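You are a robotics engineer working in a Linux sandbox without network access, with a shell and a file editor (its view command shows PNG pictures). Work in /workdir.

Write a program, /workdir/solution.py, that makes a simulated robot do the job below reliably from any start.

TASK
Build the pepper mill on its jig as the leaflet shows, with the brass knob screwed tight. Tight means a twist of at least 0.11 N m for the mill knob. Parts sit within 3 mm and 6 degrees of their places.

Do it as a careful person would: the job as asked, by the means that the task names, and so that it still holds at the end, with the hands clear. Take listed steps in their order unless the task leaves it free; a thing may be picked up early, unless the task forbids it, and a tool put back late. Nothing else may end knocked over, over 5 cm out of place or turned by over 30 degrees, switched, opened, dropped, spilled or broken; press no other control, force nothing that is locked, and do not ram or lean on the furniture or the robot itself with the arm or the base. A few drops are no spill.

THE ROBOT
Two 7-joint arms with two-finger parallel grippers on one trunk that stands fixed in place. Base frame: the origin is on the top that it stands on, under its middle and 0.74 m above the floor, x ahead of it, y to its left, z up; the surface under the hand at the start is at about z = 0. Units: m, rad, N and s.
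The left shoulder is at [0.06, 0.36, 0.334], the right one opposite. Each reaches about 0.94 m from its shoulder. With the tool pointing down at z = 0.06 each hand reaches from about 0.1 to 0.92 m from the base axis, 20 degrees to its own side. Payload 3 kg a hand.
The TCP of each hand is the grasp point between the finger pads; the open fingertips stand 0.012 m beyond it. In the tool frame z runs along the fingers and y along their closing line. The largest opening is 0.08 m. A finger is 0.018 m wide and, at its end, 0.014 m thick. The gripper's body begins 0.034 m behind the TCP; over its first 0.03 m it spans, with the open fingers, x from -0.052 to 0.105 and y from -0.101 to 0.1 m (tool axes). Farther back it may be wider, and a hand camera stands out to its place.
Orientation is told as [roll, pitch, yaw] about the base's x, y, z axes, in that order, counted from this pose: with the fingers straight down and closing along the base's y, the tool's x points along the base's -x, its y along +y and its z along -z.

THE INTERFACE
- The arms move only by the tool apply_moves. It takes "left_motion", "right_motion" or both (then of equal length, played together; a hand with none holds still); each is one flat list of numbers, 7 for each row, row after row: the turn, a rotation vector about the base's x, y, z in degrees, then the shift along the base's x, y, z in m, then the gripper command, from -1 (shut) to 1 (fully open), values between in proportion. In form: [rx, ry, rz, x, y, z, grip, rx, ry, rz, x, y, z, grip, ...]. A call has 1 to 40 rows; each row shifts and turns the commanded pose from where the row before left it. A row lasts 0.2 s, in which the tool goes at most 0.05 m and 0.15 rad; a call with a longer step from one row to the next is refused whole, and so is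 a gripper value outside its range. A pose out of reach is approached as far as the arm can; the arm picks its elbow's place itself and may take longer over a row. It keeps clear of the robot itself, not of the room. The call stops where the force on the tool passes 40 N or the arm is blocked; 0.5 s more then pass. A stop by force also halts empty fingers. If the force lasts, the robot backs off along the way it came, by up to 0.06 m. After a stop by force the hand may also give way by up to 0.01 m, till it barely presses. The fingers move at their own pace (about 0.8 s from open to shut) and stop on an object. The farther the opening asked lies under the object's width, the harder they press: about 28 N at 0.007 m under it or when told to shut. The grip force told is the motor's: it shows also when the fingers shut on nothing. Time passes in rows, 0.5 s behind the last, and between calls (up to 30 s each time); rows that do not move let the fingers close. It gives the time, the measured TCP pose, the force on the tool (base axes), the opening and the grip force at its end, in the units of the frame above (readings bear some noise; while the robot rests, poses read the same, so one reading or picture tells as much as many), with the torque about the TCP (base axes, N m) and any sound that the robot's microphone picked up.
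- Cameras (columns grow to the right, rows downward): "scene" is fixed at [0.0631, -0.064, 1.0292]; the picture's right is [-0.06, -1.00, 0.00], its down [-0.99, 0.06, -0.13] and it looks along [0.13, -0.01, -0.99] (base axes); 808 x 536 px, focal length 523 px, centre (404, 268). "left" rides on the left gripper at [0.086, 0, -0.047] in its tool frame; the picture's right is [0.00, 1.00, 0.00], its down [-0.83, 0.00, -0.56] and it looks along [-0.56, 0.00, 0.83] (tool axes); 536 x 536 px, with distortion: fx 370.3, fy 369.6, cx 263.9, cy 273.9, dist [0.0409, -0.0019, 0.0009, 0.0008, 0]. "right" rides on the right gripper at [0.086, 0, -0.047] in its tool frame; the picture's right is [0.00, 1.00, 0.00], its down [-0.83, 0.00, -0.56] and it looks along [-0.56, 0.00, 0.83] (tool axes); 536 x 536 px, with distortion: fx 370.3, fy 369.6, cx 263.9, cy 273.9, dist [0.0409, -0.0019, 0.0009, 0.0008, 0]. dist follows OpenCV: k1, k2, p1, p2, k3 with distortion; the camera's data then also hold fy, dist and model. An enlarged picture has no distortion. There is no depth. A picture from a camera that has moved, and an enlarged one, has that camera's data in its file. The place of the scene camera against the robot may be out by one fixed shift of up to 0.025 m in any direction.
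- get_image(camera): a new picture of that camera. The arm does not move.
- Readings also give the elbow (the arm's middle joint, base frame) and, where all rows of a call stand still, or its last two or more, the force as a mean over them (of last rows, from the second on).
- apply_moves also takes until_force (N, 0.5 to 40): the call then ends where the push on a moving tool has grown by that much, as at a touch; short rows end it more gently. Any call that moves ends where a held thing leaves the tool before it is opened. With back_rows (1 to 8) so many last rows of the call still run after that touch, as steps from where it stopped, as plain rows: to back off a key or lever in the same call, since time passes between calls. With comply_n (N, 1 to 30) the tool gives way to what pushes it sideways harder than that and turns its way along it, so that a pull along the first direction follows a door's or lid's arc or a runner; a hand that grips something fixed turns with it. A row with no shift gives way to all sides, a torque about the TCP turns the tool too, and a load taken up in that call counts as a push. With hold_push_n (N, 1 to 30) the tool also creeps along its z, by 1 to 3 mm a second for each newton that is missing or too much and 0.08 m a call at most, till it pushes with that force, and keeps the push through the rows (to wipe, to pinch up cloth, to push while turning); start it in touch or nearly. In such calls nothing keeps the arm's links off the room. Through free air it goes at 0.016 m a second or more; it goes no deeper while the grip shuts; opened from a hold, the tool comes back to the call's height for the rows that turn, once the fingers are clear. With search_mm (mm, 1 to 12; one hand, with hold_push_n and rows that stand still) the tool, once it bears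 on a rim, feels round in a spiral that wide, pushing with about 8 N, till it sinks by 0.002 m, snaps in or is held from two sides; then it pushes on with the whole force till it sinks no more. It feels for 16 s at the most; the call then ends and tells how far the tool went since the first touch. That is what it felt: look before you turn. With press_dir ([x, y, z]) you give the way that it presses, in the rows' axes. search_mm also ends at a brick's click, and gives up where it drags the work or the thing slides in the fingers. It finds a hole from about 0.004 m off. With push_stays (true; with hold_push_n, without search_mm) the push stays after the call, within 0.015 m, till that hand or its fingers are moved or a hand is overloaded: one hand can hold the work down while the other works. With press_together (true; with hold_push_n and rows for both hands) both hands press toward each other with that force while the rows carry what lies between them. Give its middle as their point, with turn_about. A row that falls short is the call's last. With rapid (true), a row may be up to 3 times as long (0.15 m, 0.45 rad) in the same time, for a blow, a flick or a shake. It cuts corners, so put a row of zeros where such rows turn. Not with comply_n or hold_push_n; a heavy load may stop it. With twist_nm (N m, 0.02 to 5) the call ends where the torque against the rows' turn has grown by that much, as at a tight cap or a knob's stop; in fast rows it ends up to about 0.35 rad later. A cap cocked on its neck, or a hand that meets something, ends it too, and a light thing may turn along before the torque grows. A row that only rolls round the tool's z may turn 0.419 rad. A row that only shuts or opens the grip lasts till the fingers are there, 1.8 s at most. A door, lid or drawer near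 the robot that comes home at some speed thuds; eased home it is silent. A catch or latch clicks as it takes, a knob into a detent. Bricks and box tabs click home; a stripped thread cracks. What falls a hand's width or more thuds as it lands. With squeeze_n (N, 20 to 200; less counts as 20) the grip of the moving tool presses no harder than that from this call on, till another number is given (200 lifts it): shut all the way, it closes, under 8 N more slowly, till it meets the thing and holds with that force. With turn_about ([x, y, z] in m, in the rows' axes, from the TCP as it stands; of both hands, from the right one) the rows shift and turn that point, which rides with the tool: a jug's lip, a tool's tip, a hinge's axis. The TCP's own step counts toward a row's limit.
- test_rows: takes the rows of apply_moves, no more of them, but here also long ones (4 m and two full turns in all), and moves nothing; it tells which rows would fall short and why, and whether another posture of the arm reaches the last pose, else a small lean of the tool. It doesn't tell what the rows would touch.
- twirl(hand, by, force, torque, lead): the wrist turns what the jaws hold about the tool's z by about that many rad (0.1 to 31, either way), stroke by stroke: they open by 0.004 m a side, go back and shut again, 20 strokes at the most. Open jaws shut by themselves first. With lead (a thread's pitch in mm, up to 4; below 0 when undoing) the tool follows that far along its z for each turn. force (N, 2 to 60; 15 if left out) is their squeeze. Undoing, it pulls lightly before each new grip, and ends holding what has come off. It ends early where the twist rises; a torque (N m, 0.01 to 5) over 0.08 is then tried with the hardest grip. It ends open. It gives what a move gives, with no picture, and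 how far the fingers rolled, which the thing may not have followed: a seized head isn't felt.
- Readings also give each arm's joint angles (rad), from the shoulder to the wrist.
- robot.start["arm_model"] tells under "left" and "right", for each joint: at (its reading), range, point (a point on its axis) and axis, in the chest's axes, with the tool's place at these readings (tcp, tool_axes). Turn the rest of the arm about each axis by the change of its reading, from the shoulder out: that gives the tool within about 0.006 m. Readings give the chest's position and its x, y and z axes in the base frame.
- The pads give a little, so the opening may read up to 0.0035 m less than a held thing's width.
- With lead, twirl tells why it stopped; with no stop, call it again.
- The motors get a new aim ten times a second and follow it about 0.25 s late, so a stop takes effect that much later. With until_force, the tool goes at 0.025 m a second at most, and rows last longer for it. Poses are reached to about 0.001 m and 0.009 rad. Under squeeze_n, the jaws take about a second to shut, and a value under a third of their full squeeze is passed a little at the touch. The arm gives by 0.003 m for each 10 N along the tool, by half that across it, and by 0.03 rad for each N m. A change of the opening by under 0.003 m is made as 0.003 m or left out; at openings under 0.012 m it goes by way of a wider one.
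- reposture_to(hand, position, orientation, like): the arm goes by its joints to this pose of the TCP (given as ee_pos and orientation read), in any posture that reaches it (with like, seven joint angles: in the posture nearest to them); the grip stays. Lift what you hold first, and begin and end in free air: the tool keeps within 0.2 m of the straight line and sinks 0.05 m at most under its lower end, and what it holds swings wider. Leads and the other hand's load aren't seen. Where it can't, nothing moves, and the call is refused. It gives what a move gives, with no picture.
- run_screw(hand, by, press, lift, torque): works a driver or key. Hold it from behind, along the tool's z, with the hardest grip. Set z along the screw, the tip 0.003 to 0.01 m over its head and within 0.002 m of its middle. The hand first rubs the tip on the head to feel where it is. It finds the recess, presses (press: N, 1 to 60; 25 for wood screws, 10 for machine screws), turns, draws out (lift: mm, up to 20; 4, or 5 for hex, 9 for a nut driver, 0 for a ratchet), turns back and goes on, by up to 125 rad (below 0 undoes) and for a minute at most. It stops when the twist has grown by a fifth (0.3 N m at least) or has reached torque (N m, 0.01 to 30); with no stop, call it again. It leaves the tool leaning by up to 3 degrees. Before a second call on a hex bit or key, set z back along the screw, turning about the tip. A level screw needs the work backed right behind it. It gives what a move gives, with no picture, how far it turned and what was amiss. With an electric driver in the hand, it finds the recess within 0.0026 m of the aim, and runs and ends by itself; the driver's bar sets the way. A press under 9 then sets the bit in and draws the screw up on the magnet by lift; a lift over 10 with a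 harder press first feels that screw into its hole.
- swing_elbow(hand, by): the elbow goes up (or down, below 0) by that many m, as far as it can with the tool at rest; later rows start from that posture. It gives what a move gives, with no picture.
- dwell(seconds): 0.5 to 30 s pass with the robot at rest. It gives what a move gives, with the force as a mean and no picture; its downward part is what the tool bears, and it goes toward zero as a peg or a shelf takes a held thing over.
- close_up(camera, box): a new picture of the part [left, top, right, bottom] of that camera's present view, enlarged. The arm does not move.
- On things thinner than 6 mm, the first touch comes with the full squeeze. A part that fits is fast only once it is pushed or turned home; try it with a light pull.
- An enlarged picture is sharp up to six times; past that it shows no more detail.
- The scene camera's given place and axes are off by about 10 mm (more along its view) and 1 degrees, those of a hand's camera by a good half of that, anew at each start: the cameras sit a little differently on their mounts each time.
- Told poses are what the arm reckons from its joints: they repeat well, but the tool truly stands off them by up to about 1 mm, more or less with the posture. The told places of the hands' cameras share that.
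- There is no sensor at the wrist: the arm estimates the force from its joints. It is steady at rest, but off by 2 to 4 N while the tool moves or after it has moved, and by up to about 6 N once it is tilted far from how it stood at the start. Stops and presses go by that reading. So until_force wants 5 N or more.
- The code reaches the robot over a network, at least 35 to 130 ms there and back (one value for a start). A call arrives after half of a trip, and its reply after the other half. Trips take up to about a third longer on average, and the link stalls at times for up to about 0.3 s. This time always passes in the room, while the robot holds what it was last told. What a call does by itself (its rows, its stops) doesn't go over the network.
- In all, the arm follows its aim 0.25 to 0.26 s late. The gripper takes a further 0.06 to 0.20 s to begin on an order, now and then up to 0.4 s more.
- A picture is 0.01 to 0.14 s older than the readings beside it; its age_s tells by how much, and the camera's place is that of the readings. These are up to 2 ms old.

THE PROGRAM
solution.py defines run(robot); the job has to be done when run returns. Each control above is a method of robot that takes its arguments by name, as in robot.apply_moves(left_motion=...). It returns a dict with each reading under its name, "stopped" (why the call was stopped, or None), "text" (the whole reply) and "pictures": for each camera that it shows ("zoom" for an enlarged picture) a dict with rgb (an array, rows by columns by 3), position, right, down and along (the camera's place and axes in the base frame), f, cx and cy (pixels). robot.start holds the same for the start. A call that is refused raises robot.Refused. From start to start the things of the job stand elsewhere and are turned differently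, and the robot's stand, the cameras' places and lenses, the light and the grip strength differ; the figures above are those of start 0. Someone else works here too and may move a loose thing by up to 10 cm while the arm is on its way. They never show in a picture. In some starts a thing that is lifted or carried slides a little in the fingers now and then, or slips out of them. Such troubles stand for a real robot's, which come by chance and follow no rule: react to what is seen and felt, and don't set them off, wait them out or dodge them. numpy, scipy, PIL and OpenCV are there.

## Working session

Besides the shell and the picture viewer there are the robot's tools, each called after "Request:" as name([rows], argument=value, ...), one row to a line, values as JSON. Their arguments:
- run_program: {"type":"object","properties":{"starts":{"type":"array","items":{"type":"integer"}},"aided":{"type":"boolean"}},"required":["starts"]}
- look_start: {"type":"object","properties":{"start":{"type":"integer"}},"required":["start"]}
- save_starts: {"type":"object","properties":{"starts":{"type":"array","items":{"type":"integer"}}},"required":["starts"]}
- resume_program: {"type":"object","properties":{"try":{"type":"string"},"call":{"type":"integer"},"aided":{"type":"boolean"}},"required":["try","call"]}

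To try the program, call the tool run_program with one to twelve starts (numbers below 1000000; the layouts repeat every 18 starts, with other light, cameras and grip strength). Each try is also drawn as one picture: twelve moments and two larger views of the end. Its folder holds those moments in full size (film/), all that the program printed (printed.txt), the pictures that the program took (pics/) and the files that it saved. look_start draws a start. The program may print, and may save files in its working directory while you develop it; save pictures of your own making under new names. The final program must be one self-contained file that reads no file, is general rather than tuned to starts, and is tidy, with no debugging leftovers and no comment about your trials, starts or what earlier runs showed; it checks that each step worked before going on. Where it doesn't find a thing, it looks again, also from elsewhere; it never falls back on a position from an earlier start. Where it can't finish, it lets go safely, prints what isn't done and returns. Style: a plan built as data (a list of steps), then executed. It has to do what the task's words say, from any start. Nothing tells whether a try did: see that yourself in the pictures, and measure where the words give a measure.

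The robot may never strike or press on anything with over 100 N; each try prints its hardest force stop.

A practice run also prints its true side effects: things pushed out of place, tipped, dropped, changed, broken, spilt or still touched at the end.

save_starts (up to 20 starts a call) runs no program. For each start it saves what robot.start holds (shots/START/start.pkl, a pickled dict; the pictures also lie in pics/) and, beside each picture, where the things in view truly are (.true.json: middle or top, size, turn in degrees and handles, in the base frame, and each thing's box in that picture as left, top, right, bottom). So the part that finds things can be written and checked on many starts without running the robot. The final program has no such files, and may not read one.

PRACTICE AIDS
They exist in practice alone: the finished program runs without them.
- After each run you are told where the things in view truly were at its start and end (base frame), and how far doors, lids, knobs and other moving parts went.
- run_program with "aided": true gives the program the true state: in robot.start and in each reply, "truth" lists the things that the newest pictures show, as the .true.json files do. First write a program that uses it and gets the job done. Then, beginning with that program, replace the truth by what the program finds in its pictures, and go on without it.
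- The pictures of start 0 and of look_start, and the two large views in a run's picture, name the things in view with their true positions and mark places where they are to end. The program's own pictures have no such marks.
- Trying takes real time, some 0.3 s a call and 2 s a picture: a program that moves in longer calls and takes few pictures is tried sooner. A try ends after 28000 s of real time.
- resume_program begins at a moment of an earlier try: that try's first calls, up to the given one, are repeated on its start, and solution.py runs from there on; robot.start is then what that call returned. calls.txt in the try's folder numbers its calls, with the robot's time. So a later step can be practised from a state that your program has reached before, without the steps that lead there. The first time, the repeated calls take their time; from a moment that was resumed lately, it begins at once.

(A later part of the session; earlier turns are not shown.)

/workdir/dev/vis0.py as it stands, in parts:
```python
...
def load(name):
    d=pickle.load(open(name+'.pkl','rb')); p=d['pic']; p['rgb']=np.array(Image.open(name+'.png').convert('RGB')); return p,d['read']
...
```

View /tmp/m.png

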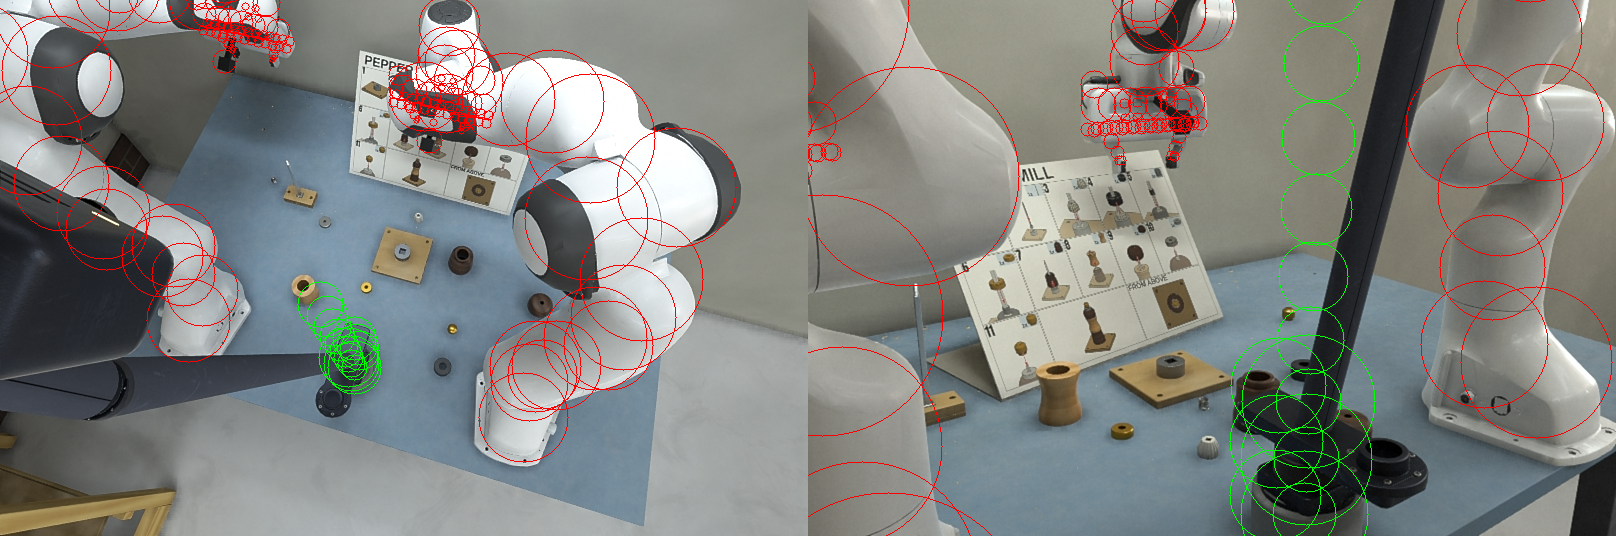

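```bash
cd /workdir; ls; ls src dev runs; cat src/10_head.py; cat src/40_kin.py
```

```text
dev
pics
runs
shots
solution.py
src
start0
dev:
a1.py
a2.py
a3.py
a4.py
base.py
e1.py
e2.py
e3.py
e4.py
e5.py
e6.py
kin.py
mont.py
vis0.py

runs:
002_start14
003_start14
004_start11
004_start5
005_start14
006_start14
007_start14
008_start10

src:
10_head.py
40_kin.py
"""Builds the pepper mill on its jig, in the order of the leaflet.

The hand cameras are calibrated on the jig and find the parts by fitting their
shapes to the pictures. Every path is simulated against a model of the table
before it is driven. PLAN, at the end of the file, lists the steps.
Lengths are in m, angles in rad, forces in N.
"""
import itertools
from dataclasses import dataclass, field

import cv2
import numpy as np
from scipy.optimize import least_squares
from scipy.spatial.transform import Rotation

UP = np.array([0.0, 0.0, 1.0])
FINGERS_DOWN = np.diag([-1.0, 1.0, -1.0])
QUARTER = np.pi / 2


class Trouble(Exception):
    """A step has gone wrong in a way that another attempt may mend."""


class Unfinished(Exception):
    """The job can't be finished."""


# ---------------------------------------------------------------- geometry

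def norm(v):
    return np.linalg.norm(v, axis=-1)


def unit(v):
    return v / np.maximum(norm(v), 1e-12)[..., None]


def turn(rotvec):
    """The matrix of a rotation vector, or the matrices of several."""
    return Rotation.from_rotvec(rotvec).as_matrix()


def turn_between(start, end):
    """The rotation vector that takes one set of axes to another."""
    return Rotation.from_matrix(end @ np.swapaxes(start, -1, -2)).as_rotvec()


def about_z(angle):
    return turn(np.multiply.outer(angle, UP))


def tool_axes(yaw, lean=0.0):
    """Axes of a hand that points down; a positive lean raises its camera."""
    return about_z(yaw) @ turn(np.multiply.outer(lean, [0.0, 1.0, 0.0])) @ FINGERS_DOWN


def heading(v):
    return np.arctan2(v[..., 1], v[..., 0])


def wrap(angle, period=2 * np.pi):
    return (angle + period / 2) % period - period / 2


def nearest_rotation(matrix):
    u, _, vt = np.linalg.svd(matrix)
    return u @ vt


def righting(axis):
    """The shortest rotation that brings an axis to point up."""
    side = np.cross(axis, UP)
    if norm(side) < 1e-9:
        return np.eye(3) if axis[2] > 0 else turn([np.pi, 0.0, 0.0])
    return turn(unit(side) * np.arctan2(norm(side), axis[2]))


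@dataclass
class Pose:
    """An origin and three axes, which are the columns of R."""
    p: np.ndarray
    R: np.ndarray = field(default_factory=lambda: np.eye(3))

    def __matmul__(self, other):
        return Pose(self.p + self.R @ other.p, self.R @ other.R)

    def inverse(self):
        return Pose(-self.R.T @ self.p, self.R.T)

    def out(self, points):
        return points @ self.R.T + self.p

    def into(self, points):
        return (points - self.p) @ self.R

    def shifted(self, by):
        return Pose(self.p + by, self.R)

    def raised(self, by):
        return self.shifted(by * UP)

    @property
    def axis(self):
        return self.R[:, 2]

    @property
    def tilt(self):
        return np.arccos(np.clip(self.R[2, 2], -1, 1))

    @property
    def yaw(self):
        return heading((righting(self.axis) @ self.R)[:, 0])


# ------------------------------------------------- the robot and its room

# Balls that cover the arm: link, place from the shoulder with all joints at
# zero, radius.
ARM_BALLS = np.array([
    (0, 0.0, 0.0, -0.27, 0.08), (0, -0.07, 0.0, -0.27, 0.09), (0, 0.0, 0.0, -0.17, 0.065),
    (1, 0.0, 0.0, -0.08, 0.075), (1, 0.0, 0.06, 0.0, 0.07), (1, 0.0, -0.06, 0.0, 0.07),
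    (2, 0.0, 0.0, 0.1, 0.07), (3, 0.0, 0.0, 0.19, 0.062), (3, 0.02, 0.0, 0.26, 0.065),
    (3, 0.0825, 0.05, 0.316, 0.06), (3, 0.0825, -0.05, 0.316, 0.06),
    (4, 0.03, 0.0, 0.38, 0.068), (5, 0.0, 0.0, 0.45, 0.06), (5, 0.0, 0.02, 0.52, 0.06),
    (5, 0.0, 0.075, 0.6, 0.042), (5, 0.0, 0.075, 0.7, 0.056), (6, 0.0, 0.0, 0.7, 0.056),
    (6, -0.045, 0.0, 0.7, 0.054), (6, -0.088, 0.0, 0.665, 0.05), (6, -0.088, 0.0, 0.725, 0.05)])
TRUNK_BALLS, FOREARM_FROM = slice(0, 7), 14

# Balls that cover the wrist, the gripper's body and its camera, in tool axes.
HAND_BALLS = np.array(
    [(0.0, 0.0, -0.14, 0.052), (-0.012, -0.064, -0.13, 0.028), (0.0, 0.085, -0.11, 0.02),
     (0.093, 0.0, -0.068, 0.025), (0.065, 0.0, -0.086, 0.008), (0.045, 0.0, -0.094, 0.008)]
    + [(0.0, y, -0.08, 0.026) for y in np.linspace(-0.08, 0.08, 7)]
    + [(x, y, -0.047, 0.011) for x in (-0.01, 0.01) for y in np.linspace(-0.093, 0.093, 13)]
    + [(-0.044, y, z, 0.009) for y in (-0.011, 0.011) for z in (-0.056, -0.079)])

POLE = [(0.0, 0.0, 0.03, 1.1), (0.0, 0.0, 0.06, 0.115), (0.04, 0.0, 0.045, 0.115)]
LEAFLET_HALF_WIDTH, LEAFLET_HEIGHT, LEAFLET_RUN, LEAFLET_DEPTH = 0.21, 0.265, 0.135, 0.2


def finger_balls(gap):
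    """Balls that cover the fingers at an opening, in tool axes."""
    return np.array([(x, side * (gap / 2 + y), z, r) for side in (-1, 1) for x, y, z, r in
                     ((-0.003, 0.007, 0.001, 0.008), (0.003, 0.007, 0.001, 0.008),
                      (0.0, 0.012, -0.012, 0.011), (0.0, 0.02, -0.028, 0.012))])


@dataclass
class Room:
    """What a moving arm has to keep clear of."""
    posts: list            # x, y, radius and top of upright cylinders
    blocks: list           # pose, half lengths and top of boxes on the table
    leaflet: Pose          # the middle of its front edge, with x to its back
    other_arm: np.ndarray  # balls

    def distance(self, points):
        posts = np.array(self.posts)
        across = norm(points[..., None, :2] - posts[:, :2]) - posts[:, 2]
        nearest = self.outside(across, points[..., 2:] - posts[:, 3]).min(-1)
        for pose, half, top in self.blocks:
            beside = np.abs(pose.into(points)[..., :2]) - half
            across = self.outside(beside[..., 0], beside[..., 1])
            nearest = np.minimum(nearest, self.outside(across, points[..., 2] - top))
        x, y, z = np.moveaxis(self.leaflet.into(points), -1, 0)
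        front = (z * LEAFLET_RUN - x * LEAFLET_HEIGHT) / np.hypot(LEAFLET_RUN, LEAFLET_HEIGHT)
        section = np.maximum(np.maximum(front, x - LEAFLET_DEPTH), z - LEAFLET_HEIGHT)
        return np.minimum(nearest, self.outside(section, np.abs(y) - LEAFLET_HALF_WIDTH) - 0.006)

    @staticmethod
    def outside(a, b):
        return np.hypot(np.maximum(a, 0), np.maximum(b, 0)) + np.minimum(np.maximum(a, b), 0)


class Chain:
    """Kinematics of one arm; q holds one posture in each row."""

    def __init__(self, model, chest):
        self.low, self.high = np.array(model["range"]).T + [[0.01], [-0.01]]
        self.points = chest.out(np.array(model["point"]))
        self.axes = unit(np.array(model["axis"]) @ chest.R.T)
        self.tool = chest @ Pose(np.array(model["tcp"]), np.array(model["tool_axes"]).T)
        links = self.links(-np.array([model["at"]]))
        p, R = self.tcp(links)
        self.points, self.axes = (v[0] for v in self.joints(links))
        self.tool = Pose(p[0], nearest_rotation(R[0]))
        self.shoulder = self.points[0]

    def links(self, q):
        """How each link is turned and shifted from where it is at zero."""
        R, p = np.tile(np.eye(3), (len(q), 8, 1, 1)), np.zeros((len(q), 8, 3))
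        for j, (point, axis) in enumerate(zip(self.points, self.axes)):
            k = np.cross(np.eye(3), axis)
            angle = q[:, j, None, None]
            R[:, j + 1] = R[:, j] @ (np.eye(3) + np.sin(angle) * k + (1 - np.cos(angle)) * (k @ k))
            p[:, j + 1] = p[:, j] + (R[:, j] - R[:, j + 1]) @ point
        return R, p

    def joints(self, links):
        R, p = links[0][:, :7], links[1][:, :7]
        return np.einsum("njab,jb->nja", R, self.points) + p, np.einsum("njab,jb->nja", R, self.axes)

    def tcp(self, links):
        return links[0][:, 7] @ self.tool.p + links[1][:, 7], links[0][:, 7] @ self.tool.R

    def pose(self, q):
        p, R = self.tcp(self.links(q[None]))
        return Pose(p[0], R[0])

    def balls(self, q, carried):
        """Centres and radii of the arm's balls, then of those in tool axes."""
        links = self.links(q)
        link = ARM_BALLS[:, 0].astype(int)
        arm = np.einsum("nsab,sb->nsa", links[0][:, link], ARM_BALLS[:, 1:4] + self.shoulder)
        p, R = self.tcp(links)
        hand = carried[:, :3] @ np.swapaxes(R, 1, 2) + p[:, None]
        return np.hstack([arm + links[1][:, link], hand]), np.r_[ARM_BALLS[:, 4], carried[:, 3]]

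    def step(self, q, p, R, centring=0.0):
        """The smallest change of the joints toward a pose, and what was missing before it."""
        links = self.links(q)
        at, axes_now = self.tcp(links)
        points, axes = self.joints(links)
        error = np.hstack([p - at, turn_between(axes_now, R)])
        jacobian = np.swapaxes(np.dstack([np.cross(axes, at[:, None] - points), axes]), 1, 2)
        place = (2 * q - self.low - self.high) / (self.high - self.low)
        drift = -centring * place ** 5
        free = np.ones_like(q)
        for _ in range(2):
            j = jacobian * free[:, None]
            rest = error[..., None] - j @ drift[..., None]
            solved = np.linalg.solve(j @ np.swapaxes(j, 1, 2) + 1e-4 * np.eye(6), rest)
            change = (np.swapaxes(j, 1, 2) @ solved)[..., 0] + drift * free
            free = free * ~((np.abs(place) > 0.999) & (change * place > 0))
        change *= np.minimum(1, 0.35 / np.maximum(np.abs(change).max(1, keepdims=True), 1e-9))
        return np.clip(q + change, self.low, self.high), norm(error[:, :3]) + 0.1 * norm(error[:, 3:])

    def postures(self, p, R):
        """Postures that reach the poses, and for each the index of its pose."""
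        sign = np.sign(self.axes[0, 2])
        seeds = np.array([(sign * swing, bend, -sign * 1.15 * swing, 2.3, sign * wrist, 1.0, 0.0)
                          for swing, bend, wrist in ((0, 0.2, 0), (1, 0.7, 0.8), (-1, 0.7, -0.8),
                                                     (1.3, -0.9, -1.5), (-1.3, -0.9, 1.5))])
        index = np.repeat(np.arange(len(p)), 2 * len(seeds))
        q = np.tile(np.repeat(seeds, 2, axis=0), (len(p), 1))
        p, R = p[index], R[index]
        q[:, 0] += sign * heading(p - self.shoulder)
        roll = turn_between(self.tcp(self.links(q))[1], R)
        q[:, 6] = np.einsum("na,na->n", roll, self.joints(self.links(q))[1][:, 6])
        q[1::2, 6] -= np.sign(q[1::2, 6]) * 2 * np.pi
        usable = (q[:, 6] > self.low[6] - 1) & (q[:, 6] < self.high[6] + 1)
        q, p, R, index = np.clip(q, self.low, self.high)[usable], p[usable], R[usable], index[usable]
        for centring in [0.15] * 24 + [0.0] * 5:
            q, missing = self.step(q, p, R, centring)
        return q[missing < 5e-4], index[missing < 5e-4]

    def strain(self, q):
        """Grows as a posture nears the joints' ends, stretches out or drops its elbow."""
        room = np.minimum(q - self.low, self.high - q)
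        elbow = self.joints(self.links(q))[0][:, 3]
        return ((np.maximum(1 - room / [0.4, 0.4, 0.4, 0.2, 0.4, 0.3, 0.4], 0) ** 2).sum(1)
                + 2 * np.maximum(1.1 - q[:, 3], 0) + 4 * np.maximum(0.56 - elbow[:, 2], 0))

    def clearance(self, q, room, carried):
        """The least room around the arm and what it carries, less a margin for the arm."""
        centres, radii = self.balls(q, np.vstack([HAND_BALLS, carried]))
        arm, fixed = len(ARM_BALLS), len(ARM_BALLS) + len(HAND_BALLS)
        gaps = room.distance(centres) - radii
        gaps[:, :fixed] = np.minimum(gaps[:, :fixed], centres[:, :fixed, 2] - radii[:fixed])
        gaps[:, :arm + 3] -= 0.008
        least = gaps[:, TRUNK_BALLS.stop:].min(1)
        for balls, reach, first, margin in (
                (centres[:, TRUNK_BALLS], radii[TRUNK_BALLS], FOREARM_FROM, 0.005),
                (room.other_arm[None, :, :3], room.other_arm[:, 3], TRUNK_BALLS.stop, 0.025)):
            near = centres[:, first:]
            squares = ((near ** 2).sum(2)[..., None] + (balls ** 2).sum(2)[:, None]
                       - 2 * near @ np.swapaxes(balls, 1, 2))
            apart = np.sqrt(np.maximum(squares, 0)) - reach - radii[first:, None]
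            least = np.minimum(least, apart.min((1, 2)) - margin)
        return least

    def follow(self, q, legs, room, carried):
        """Simulates straight legs (p, R) from each posture.

        Gives the last postures, the least clearance (negative where a leg is
        out of reach) and the greatest strain on the way.
        """
        least, strain = np.full(len(q), np.inf), self.strain(q)
        for p, R in legs:
            p0, R0 = self.tcp(self.links(q))
            shift, rotvec = p - p0, turn_between(R0, R)
            count = int(max(norm(shift).max() / 0.025, norm(rotvec).max() / 0.15)) + 1
            for share in np.arange(1, count + 1) / count:
                before = q
                for _ in range(3):
                    q, missing = self.step(q, p0 + share * shift, turn(share * rotvec) @ R0)
                lost = (missing > 0.001) | (np.abs(q - before).max(1) > 0.45)
                least = np.minimum(least, np.where(lost, -1.0, self.clearance(q, room, carried)))
                strain = np.maximum(strain, self.strain(q))
        return q, least, strain
```

```bash
cd /workdir; cat dev/base.py dev/vis0.py dev/a1.py dev/a2.py dev/e6.py; cat dev/mont.py
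```

```text
import numpy as np, time, pickle
from PIL import Image
from scipy.spatial.transform import Rotation as Rot
R0=np.diag([-1.,1.,-1.])
def RZ(a): return Rot.from_rotvec([0,0,a]).as_matrix()
def RY(a): return Rot.from_rotvec([0,a,0]).as_matrix()
def RX(a): return Rot.from_rotvec([a,0,0]).as_matrix()
class D:
    def __init__(s,robot):
        s.r=robot; s.last=dict(robot.start); s.grip={'left':1.,'right':1.}; s.n=0; s.truth={}
        s.upd(robot.start); s.cmd={h:s.pose(h) for h in ('left','right')}
    def upd(s,r):
        s.last.update(r)
        for t in r.get('truth',[]) if isinstance(r.get('truth',[]),list) else r['truth']['things']: s.truth[t['name']]=t
        return r
    def pose(s,h):
        return np.array(s.last[h+'_ee_pos']), Rot.from_euler('xyz',s.last[h+'_orientation']).as_matrix()@R0
    def rows(s,h,p,R,grip=None,v=0.04,w=0.13,extra=0):
        p0,Rc=s.cmd[h]
        if p is None:p=p0
        if R is None:R=Rc
        if grip is not None: s.grip[h]=grip
        d=np.array(p)-p0; rv=Rot.from_matrix(R@Rc.T).as_rotvec()
        n=int(max(1,np.ceil(np.linalg.norm(d)/v),np.ceil(np.linalg.norm(rv)/w)))
        s.cmd[h]=(np.array(p,float),R)
        return ([*np.degrees(rv/n),*(d/n),s.grip[h]]*n+[0,0,0,0,0,0,s.grip[h]]*extra)
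    def go(s,h,p=None,R=None,grip=None,v=0.04,w=0.13,extra=0,**k):
        rows=[float(x) for x in s.rows(h,p,R,grip,v,w,extra)]
        for i in range(0,len(rows),280):
            r=s.upd(s.r.apply_moves(**{h+'_motion':rows[i:i+280]},**k))
            if 'heard' in r: print('HEARD',r['heard'])
            if r['stopped']: print('STOP',r['stopped']); s.cmd[h]=s.pose(h); break
        return r
    def save(s,name,p):
        Image.fromarray(p['rgb']).save(name+'.png')
        pickle.dump({'pic':{k:v for k,v in p.items() if k!='rgb'},'read':{k:v for k,v in s.last.items() if k not in('pictures','text')}},open(name+'.pkl','wb'))
    def snap(s,cam,name):
        r=s.upd(s.r.get_image(camera=cam)); p=r['pictures'][cam]; s.save(name,p); s.cam=getattr(s,'cam',{}); s.cam[cam]=p; return p
    def zoom(s,cam,P,half,name):
        c=s.cam[cam] if hasattr(s,'cam') and cam in s.cam and cam=='scene' else None
        if cam=='scene': c=s.r.start['pictures']['scene']; o=c['position'];A=np.array([c['right'],c['down'],c['along']])
        else:
            c={'cx':263.9,'cy':273.9,'f':370.3,'rgb':np.zeros((536,536))}; p,R=s.pose(cam); o=p+R@[.086,0,-.047]; A=(R@np.array([[0,1,0],[-.8264,0,-.563],[-.563,0,.8264]]).T).T
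        q=A@(np.array(P)-o); u=c['cx']+c['f']*q[0]/q[2]; v=c['cy']+c['f']*q[1]/q[2]; h=max(half*c['f']/q[2],45)
        H,W=c['rgb'].shape[:2]
        u=np.clip(u,h,W-h); v=np.clip(v,h,H-h)
        r=s.upd(s.r.close_up(camera=cam,box=[int(u-h),int(v-h),int(u+h),int(v+h)])); p=r['pictures']['zoom']; s.save(name,p); return p
import numpy as np, cv2, pickle
from PIL import Image
from scipy.optimize import least_squares
from scipy.spatial.transform import Rotation as Rot
from kin import rotv
np.set_printoptions(precision=4,suppress=True,linewidth=160)
R0=np.diag([-1.,1,-1])
MP=np.array([.086,0,-.047]); a=np.arctan2(.5625,.8268); MA=np.array([[0,1,0],[-np.cos(a),0,-np.sin(a)],[-np.sin(a),0,np.cos(a)]])
def load(name):
    d=pickle.load(open(name+'.pkl','rb')); p=d['pic']; p['rgb']=np.array(Image.open(name+'.png').convert('RGB')); return p,d['read']
def orth(A):
    u,_,v=np.linalg.svd(A); return u@v
class V:
    def __init__(s,p):
        s.rgb=p['rgb']; s.o=np.array(p['position']); s.A=orth(np.array([p['right'],p['down'],p['along']])); s.f=p['f']; s.c=np.array([p['cx'],p['cy']]); s.b={}
    def proj(s,P,o=None,A=None):
        q=(P-(s.o if o is None else o))@(s.A if A is None else A).T; return s.c+s.f*q[...,:2]/q[...,2:]
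    def onz(s,uv,z):
        d=np.append((np.array(uv)-s.c)/s.f,1)@s.A; return s.o+d*(z-s.o[2])/d[2]
    def blur(s,g):
        if g not in s.b: s.b[g]=cv2.GaussianBlur(np.sqrt(s.rgb.astype(np.float32))*16,(0,0),g)
        return s.b[g]
    def edges(s,uv,n,w,g=1.0):
        t=np.arange(-w,w+.01,.5); P=(uv[:,None]+t[None,:,None]*n[:,None]).astype(np.float32)
        I=cv2.remap(s.blur(g),P[...,0],P[...,1],cv2.INTER_LINEAR,borderMode=cv2.BORDER_REPLICATE)
        G=np.linalg.norm(I[:,2:]-I[:,:-2],axis=2); t=t[1:-1]
        k=np.clip(np.argmax(G*np.exp(-.5*(t/w)**2),1),1,len(t)-2); i=np.arange(len(k)); a,b,c=G[i,k-1],G[i,k],G[i,k+1]
        d=t[k]+.5*np.clip(.5*(a-c)/np.minimum(a-2*b+c,-1e-6),-1,1)
        H,W=s.rgb.shape[:2]; ok=(uv[:,0]>2)&(uv[:,0]<W-3)&(uv[:,1]>2)&(uv[:,1]<H-3)
        return d,b*ok
def circle(c,r,n=60):
    t=np.linspace(0,2*np.pi,n,endpoint=False); return c+r*np.c_[np.cos(t),np.sin(t),0*t],np.c_[-np.sin(t),np.cos(t),0*t]
def square(c,h,yaw,n=12):
    P=[];T=[]
    for k in range(4):
        a=yaw+k*np.pi/2; u=np.array([np.cos(a),np.sin(a),0]); v=np.array([-u[1],u[0],0])
        P+= [c+h*u+h*t*v for t in np.linspace(-.85,.85,n)]; T+=[v]*n
    return np.array(P),np.array(T)
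def normals(v,P,T,o=None,A=None):
    uv=v.proj(P,o,A); t=v.proj(P+T*1e-4,o,A)-uv; t/=np.linalg.norm(t,axis=1)[:,None]; return uv,np.c_[t[:,1],-t[:,0]]
from vis0 import *
D='../runs/005_start14/'
def jig(x,g):
    c=np.array([x[0],x[1],x[2]]); a,b=circle(c,g[0]),square(c,g[1],x[3]); return np.r_[a[0],b[0]],np.r_[a[1],b[1]]
for h,ks in(('right',range(14)),('left',range(14,28))):
  vs=[];rs=[];E=[]
  for k in ks:
    p,r=load(D+f'c{k}_z'); v=V(p); vs.append(v); rs.append(r)
    I=cv2.GaussianBlur(v.rgb,(0,0),2).astype(int); m=((I[...,2]-I[...,0]>-4)).astype(np.uint8)
    n,l,st,ce=cv2.connectedComponentsWithStats(m); j=1+np.argmax(st[1:,4]); c=v.onz(ce[j],.028)
    x=np.array([*c,0.0,0.018,.0075]); best=None
    def sc(y):
        x[3]=y; uv,n=normals(v,*jig(x,x[4:])); return v.edges(uv,n,8,2)[1][60:].sum()
    x[3]=max(np.arange(-.2,.2,.04),key=sc)
    for w in(20,12,6,3):
        uv,n=normals(v,*jig(x,x[4:])); d,s=v.edges(uv,n,w); e=uv+d[:,None]*n; ok=s>2
        def res(y):
            xx=np.r_[y[:2],x[2],y[2:]]; return (((v.proj(jig(xx,xx[4:])[0])-e)*n).sum(1))[ok]
        y=least_squares(res,x[[0,1,3,4,5]],loss='cauchy',f_scale=max(w/6,.7),x_scale=[1e-3,1e-3,.1,1e-3,1e-3]).x; x[[0,1,3,4,5]]=y
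    E.append((e[ok],n[ok],ok)); 
    #print(k,x,np.median(abs(res(y))))
  for src in ('cam','ee'):
    T=[]
    for v,r in zip(vs,rs):
        if src=='cam': R=v.A.T@MA; T.append((v.o-R@MP,R))
        else: T.append((np.array(r[h+'_ee_pos']),Rot.from_euler('xyz',r[h+'_orientation']).as_matrix()@R0))
    def res(z,split=False):
        P=jig(z[6:10],z[10:12])[0]; out=[]
        for v,(p,R),(e,n,ok) in zip(vs,T,E):
            o=p+R@(MP+z[:3]); A=MA@rotv(z[3:6]).T@R.T
            d=((v.proj(P,o,A)[ok]-e)*n).sum(1)*np.linalg.norm(o-P[0])/v.f*1000
            out.append(np.linalg.lstsq(n,d,rcond=None)[0] if split else d)
        return np.array(out) if split else np.concatenate(out)
    z=least_squares(res,np.r_[np.zeros(6),x],loss='soft_l1',f_scale=.3,x_scale='jac').x
    print(h,src,'cam mm',z[:3]*1000,'deg',np.degrees(z[3:6]),'jig',z[6:9]*1000,np.degrees(z[9]),z[10:]*1000); print(res(z,True).T.round(2))
from vis0 import *
CAL={'right':([5.4044,-1.634,-2.8323],[0.0329,-0.1688,0.0061]),'left':([1.3548,2.2703,-0.0208],[0.0923,-0.3206,-0.2126])}
def cal(name,h=None):
    v=V(load(name)[0])
    if h:
        R=v.A.T@MA; v.o=v.o+R@np.array(CAL[h][0])/1000; v.A=MA@rotv(np.radians(CAL[h][1])).T@R.T
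    return v
def rect(v,c,half,z,n=440):
    g=(np.arange(n)-n/2)*2*half/n; X,Y=np.meshgrid(g,g); P=np.dstack([c[0]+X,c[1]-Y,0*X+z]); uv=v.proj(P).astype(np.float32)
    return cv2.remap(v.rgb,uv[...,0],uv[...,1],cv2.INTER_CUBIC)
def fitc(v,c,r,ws=(14,8,4,2)):
    x=np.r_[c[:2],r]
    for w in ws:
        uv,n=normals(v,*circle(np.r_[x[:2],c[2]],x[2])); d,s=v.edges(uv,n,w); e=uv+d[:,None]*n
        f=lambda y:((v.proj(circle(np.r_[y[:2],c[2]],y[2])[0])-e)*n).sum(1)
        x=least_squares(f,x,loss='cauchy',f_scale=max(w/6,.5),x_scale=1e-3).x
    return x*1000,np.median(abs(f(x)))
def fits(v,c,h,ws=(14,8,4,2)):
    y=max(np.arange(0,np.pi/2,.05),key=lambda y:v.edges(*normals(v,*square(np.array(c),h,y)),8)[1].sum())
    x=np.r_[c[:2],h,y]
    for w in ws:
        uv,n=normals(v,*square(np.r_[x[:2],c[2]],x[2],x[3])); d,s=v.edges(uv,n,w); e=uv+d[:,None]*n
        f=lambda y:((v.proj(square(np.r_[y[:2],c[2]],y[2],y[3])[0])-e)*n).sum(1)
        x=least_squares(f,x,loss='cauchy',f_scale=max(w/6,.5),x_scale=[1e-3]*3+[.1]).x
    return x[:3]*1000,np.degrees(x[3]),np.median(abs(f(x)))
if __name__=='__main__':
    D='../runs/003_start14/'
    k=536/440
    for n,px,z,rs in[('ring',(228,263),.018,(.0086,.018,.019)),('bush',(241,274),.0095,(.0048,.0122,.013)),('spring',(234,283),.014,(.0049,.0063))]:
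        v=cal(D+n+'_z','right'); c=v.onz(np.array(px)*k,z)
        for r in rs: print(n,fitc(v,c,r,(8,4,2)))
    v=cal(D+'cone_z','right'); c=v.onz(np.array((242,301))*k,.018); print('cone',fits(v,c,.0034), fitc(v,c,.007))
    k=536/300
    for D,n,px,z,rs in[('004_start11','foot',(128,246),.06,(.0145,.0175)),('004_start11','head',(130,212),.0385,(.0048,)),('004_start5','body',(159,210),.06,(.0135,.025)),('004_start5','plate',(163,154),.0085,(.0142,.015))]:
        v=cal(f'../runs/{D}/{n}_top_z'); c=v.onz(np.array(px)*k,z)
        for r in rs: print(n,fitc(v,c,r))
    print('plate',fits(v,c,.0034))
    D='../runs/006_start14/'
    v=cal(D+'after2_z','left'); c=v.onz(np.array((141,140))*k,.03); print('head',fits(v,c,.0066,(4,2)),fits(v,c,.0076,(4,2)),fitc(v,c,.019))
    # shaft in vertical plane
    ims=[]
    for n,c in(('pre_z',(.4197,.3604)),('after_z',(.3395,.0704)),('after3_z',(.3395,.0704))):
        v=cal(D+n,'left'); r=v.A[0]; g=(np.arange(600)-300)*.00007; U,Z=np.meshgrid(g[150:450],g); z0=.158 if n=='pre_z' else .168
        P=np.dstack([c[0]+U*r[0],c[1]+U*r[1],z0-Z]); uv=v.proj(P).astype(np.float32); im=cv2.remap(v.rgb,uv[...,0],uv[...,1],cv2.INTER_CUBIC).copy()
        for i in range(-20,21): cv2.line(im,(0,int(300+i/.07)),(8 if i%5 else 20,int(300+i/.07)),(255,0,0)); cv2.line(im,(int(150+i/.07),0),(int(150+i/.07),8 if i%5 else 20),(255,0,0))
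        ims.append(im)
        G=np.abs(np.diff(cv2.GaussianBlur(im,(0,0),1).astype(float),axis=1)).sum(2)
        for rows in((230,300),(480,560)):
            g1=G[rows[0]:rows[1],30:].mean(0); pk=[i+30 for i in range(1,len(g1)-1) if g1[i]>g1[i-1] and g1[i]>g1[i+1] and g1[i]>.25*g1.max()]; print(n,rows,(np.array(pk)-149.5)*.07)
    Image.fromarray(np.hstack(ims)).save('/tmp/m.png')
def ik(c,q,p,R):
    q=np.array(q,float)
    for i in range(60):
        t,Rt,P,A=c.fk(q); J=np.vstack([np.cross(A,t-P).T,A.T]); e=np.r_[p-t,Rot.from_matrix(R@Rt.T).as_rotvec()]
        dq=J.T@np.linalg.solve(J@J.T+1e-4*np.eye(6),e); q=np.clip(q+dq*min(1,.3/abs(dq).max()),c.lo,c.hi)
    return q
def run(robot):
    np.set_printoptions(precision=3,suppress=True)
    d=D(robot); C={h:Chain(robot.start['arm_model'][h],np.array([0,0,.334])) for h in('left','right')}
    def rep(h,p,R,seed):
        q=ik(C[h],seed,np.array(p),R); t0=d.last['t']
        try:
            r=d.upd(robot.reposture_to(hand=h,position=list(map(float,p)),orientation=Rot.from_matrix(R@R0).as_euler('xyz').tolist(),like=q.tolist()))
            print(h,q,np.array(r[h+'_joint angles'])-q,r[h+'_ee_pos'],r['stopped'],r['t']-t0,[l for l in r['text'].split('\n') if l.split('_')[0] not in('left','right') and 'chest' not in l]); d.cmd[h]=(np.array(p),R)
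        except robot.Refused as e: print('refused',e)
    for h in C: d.go(h,[*d.pose(h)[0][:2],.38])
    home=[0,-.3,0,2.2,0,1.2,0]
    rep('left',[.4,.4,.45],R0,home); rep('right',[.4,-.05,.40],R0,home)
    RL=RZ(-np.pi/2)@RY(-np.radians(56))@R0
    d.go('left',[0.38,0.42,0.52],RL,extra=2)
    for k,yaw in enumerate([0,np.pi/2,-np.pi/2]):
        rep('right',[.4,-.05,.40],RZ(yaw)@R0,home); d.zoom('left',[.38,-.05,.5],.16,f'hand{k}')
        if k==0: d.zoom('left',[.37,-.05,.45],.09,f'handz')
    d.zoom('left',[.05,-.1,.15],.22,f'pole')
    rep('left',[.4,.4,.45],R0,home)
    rep('right',[.4,-.05,.40],R0,[1.4,1.,-1.4,2.2,1.,1.,0]); rep('right',[.4,-.05,.40],R0,[-.8,-1.,1.5,2.2,1.,1.,0]); rep('right',[.4,-.05,.40],RZ(2.8)@R0,home)
    rep('right',[.4,-.05,.40],RZ(1)@RY(-.73)@R0,home)
    r=d.go('right',extra=2); print(r['right_ee_pos'],r['right_orientation'])
    RS=RY(np.radians(25))@R0
    for h,y in(('right',-.25),('left',.25)): rep(h,[.34,y,.52],RS,home)
    for h in C:
        d.snap(h,h+'_f'); r=robot.close_up(camera=h,box=[0,0,536,536]); print(r['text']); d.save(h+'_z',r['pictures']['zoom']); print({k:v for k,v in r['pictures']['zoom'].items() if k!='rgb'})
    d.snap('scene','scene')
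import sys
from PIL import Image, ImageDraw
def mont(files,out,cols=3,size=None,label=True):
    ims=[Image.open(f).convert('RGB') for f in files]
    if size: ims=[i.resize((int(i.width*size/i.height),size),Image.LANCZOS) for i in ims]
    w=max(i.width for i in ims);h=max(i.height for i in ims)
    M=Image.new('RGB',(w*min(cols,len(ims)),h*((len(ims)+cols-1)//cols)))
    for k,i in enumerate(ims):
        if label: ImageDraw.Draw(i).text((3,3),files[k].split('/')[-1],fill=(255,255,0))
        M.paste(i,((k%cols)*w,(k//cols)*h))
    M.save(out)
if __name__=='__main__':
    mont(sys.argv[3:],'/tmp/m.png',int(sys.argv[1]),int(sys.argv[2]))
```

View /workdir/start0/pics/000_scene.png

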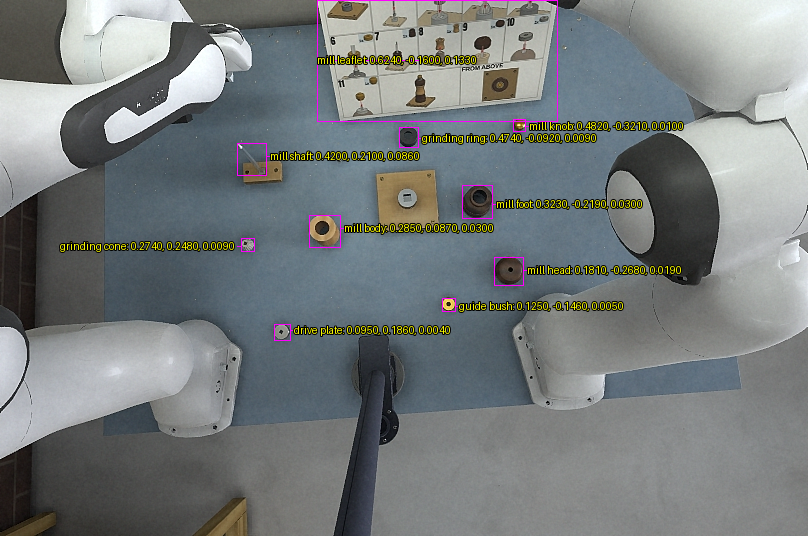

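```bash
cd /workdir; ls runs/008_start10 runs/008_start10/pics; python3 dev/mont.py 2 536 runs/008_start10/left_z.png runs/008_start10/right_z.png; python3 - <<'E'
import json,glob
import numpy as np
np.set_printoptions(precision=3,suppress=True,linewidth=200)
for s in range(18):
    T={}
    for f in glob.glob(f'shots/{s}/pics/*.true.json')+glob.glob(f'shots/{s}/*.true.json'):
        d=json.load(open(f))
        for t in (d if isinstance(d,list) else d['things']): T[t['name']]=t
    print(s,' '.join(f"{n.split()[-1]}({t['centre'][0]:.2f},{t['centre'][1]:.2f})" for n,t in sorted(T.items())))
E
```

```text
runs/008_start10:
calls.txt
film
film.png
hand0.pkl
hand0.png
hand1.pkl
hand1.png
hand2.pkl
hand2.png
handz.pkl
handz.png
left_f.pkl
left_f.png
left_z.pkl
left_z.png
pics
pole.pkl
pole.png
printed.txt
right_f.pkl
right_f.png
right_z.pkl
right_z.png
scene.pkl
scene.png
solution.py

runs/008_start10/pics:
000_left.json
000_left.png
000_right.json
000_right.png
000_scene.json
000_scene.png
009_zoom.json
009_zoom.png
010_zoom.json
010_zoom.png
012_zoom.json
012_zoom.png
015_zoom.json
015_zoom.png
016_zoom.json
016_zoom.png
029_left.json
029_left.png
030_zoom.json
030_zoom.png
031_right.json
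031_right.png
032_zoom.json
032_zoom.png
033_scene.json
033_scene.png
0 plate(0.10,0.19) cone(0.27,0.25) ring(0.47,-0.09) bush(0.12,-0.15) body(0.28,0.09) foot(0.32,-0.22) head(0.18,-0.27) knob(0.48,-0.32) leaflet(0.62,-0.16) shaft(0.42,0.21)
1 plate(0.35,0.12) cone(0.17,0.24) ring(0.17,-0.21) bush(0.40,-0.23) body(0.26,0.16) foot(0.17,-0.03) head(0.26,-0.16) knob(0.34,-0.33) leaflet(0.60,0.09) shaft(0.42,0.31)
2 plate(0.59,0.17) cone(0.22,0.14) ring(0.29,-0.33) bush(0.27,-0.27) body(0.24,-0.00) foot(0.24,-0.54) head(0.43,-0.21) knob(0.37,-0.31) leaflet(0.60,-0.08) shaft(0.42,0.16) spring(0.27,0.10)
3 plate(0.16,0.14) cone(0.29,0.18) ring(0.39,-0.31) bush(0.24,-0.35) body(0.50,0.33) foot(0.42,0.10) head(0.13,-0.04) knob(0.42,-0.10) leaflet(0.62,-0.05) shaft(0.42,0.26) spring(0.34,0.15)
4 plate(0.48,0.29) cone(0.43,0.35) ring(0.27,0.04) bush(0.34,-0.20) body(0.44,0.15) foot(0.18,-0.01) head(0.50,-0.31) knob(0.29,-0.38) leaflet(0.61,-0.04) shaft(0.42,0.26) spring(0.41,-0.12)
5 plate(0.28,0.31) cone(0.20,-0.10) ring(0.27,-0.28) bush(0.59,-0.29) body(0.33,0.18) foot(0.44,0.13) head(0.45,-0.11) knob(0.18,-0.03) leaflet(0.63,0.02) shaft(0.42,0.31) spring(0.31,0.25)
6 plate(0.32,0.18) cone(0.40,-0.04) ring(0.06,-0.19) bush(0.19,0.03) body(0.14,0.15) foot(0.31,-0.17) head(0.25,-0.37) knob(0.15,-0.19) leaflet(0.57,-0.04) shaft(0.37,0.26)
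7 plate(0.23,0.09) cone(0.33,0.04) ring(0.19,-0.16) bush(0.13,-0.07) body(0.31,0.17) foot(0.36,-0.50) head(0.20,-0.26) knob(0.41,-0.18) leaflet(0.62,-0.06) shaft(0.42,0.21) spring(0.21,0.19)
8 plate(0.10,0.17) cone(0.16,0.09) ring(0.42,-0.33) bush(0.19,0.03) body(0.24,-0.14) foot(0.55,-0.22) head(0.45,-0.19) knob(0.35,-0.12) leaflet(0.59,0.12) shaft(0.42,0.31) spring(0.23,-0.07)
9 plate(0.31,0.07) cone(0.46,0.02) ring(0.13,-0.17) bush(0.24,-0.17) body(0.21,0.05) foot(0.38,-0.32) head(0.35,-0.48) knob(0.28,-0.30) leaflet(0.62,-0.03) shaft(0.42,0.21) spring(0.46,0.12)
10 plate(0.35,0.18) cone(0.17,0.19) ring(0.36,-0.34) bush(0.23,-0.15) body(0.46,-0.27) foot(0.35,-0.03) head(0.37,-0.54) knob(0.15,-0.47) leaflet(0.63,-0.18) shaft(0.42,0.11)
11 plate(0.42,0.16) cone(0.34,0.13) ring(0.44,-0.13) bush(0.13,-0.14) body(0.49,0.28) foot(0.46,-0.33) head(0.28,-0.14) knob(0.45,-0.02) leaflet(0.62,-0.01) shaft(0.42,0.31) spring(0.24,0.27)
12 plate(0.16,0.16) cone(0.30,0.36) ring(0.14,0.08) bush(0.42,0.17) body(0.26,0.21) foot(0.25,-0.26) head(0.42,-0.01) knob(0.07,-0.14) leaflet(0.57,0.08) shaft(0.37,0.36) spring(0.56,0.33)
13 plate(0.31,0.27) cone(0.44,0.07) ring(0.40,-0.01) bush(0.13,-0.21) body(0.39,0.26) foot(0.19,0.13) head(0.51,-0.21) knob(0.25,0.05) leaflet(0.61,0.21) shaft(0.42,0.41) spring(0.27,0.24)
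14 plate(0.26,0.40) cone(0.18,0.12) ring(0.36,-0.06) bush(0.29,-0.11) body(0.29,0.29) foot(0.22,0.03) head(0.18,-0.33) knob(0.12,-0.11) leaflet(0.60,-0.05) shaft(0.42,0.36) spring(0.24,0.10)
15 plate(0.45,0.16) cone(0.30,0.28) ring(0.44,-0.30) bush(0.17,-0.05) body(0.23,0.15) foot(0.45,-0.08) head(0.29,-0.29) knob(0.37,-0.13) leaflet(0.62,0.06) shaft(0.42,0.31) spring(0.36,0.26)
16 plate(0.55,0.23) cone(0.16,-0.01) ring(0.25,-0.24) bush(0.25,0.04) body(0.33,0.08) foot(0.18,-0.10) head(0.08,-0.14) knob(0.43,-0.38) leaflet(0.55,-0.06) shaft(0.42,0.21) spring(0.25,-0.07)
17 plate(0.30,0.12) cone(0.10,0.25) ring(0.27,-0.40) bush(0.43,-0.01) body(0.38,0.13) foot(0.27,-0.19) head(0.15,-0.10) knob(0.27,-0.29) leaflet(0.58,-0.03) shaft(0.37,0.26) spring(0.13,0.15)
```

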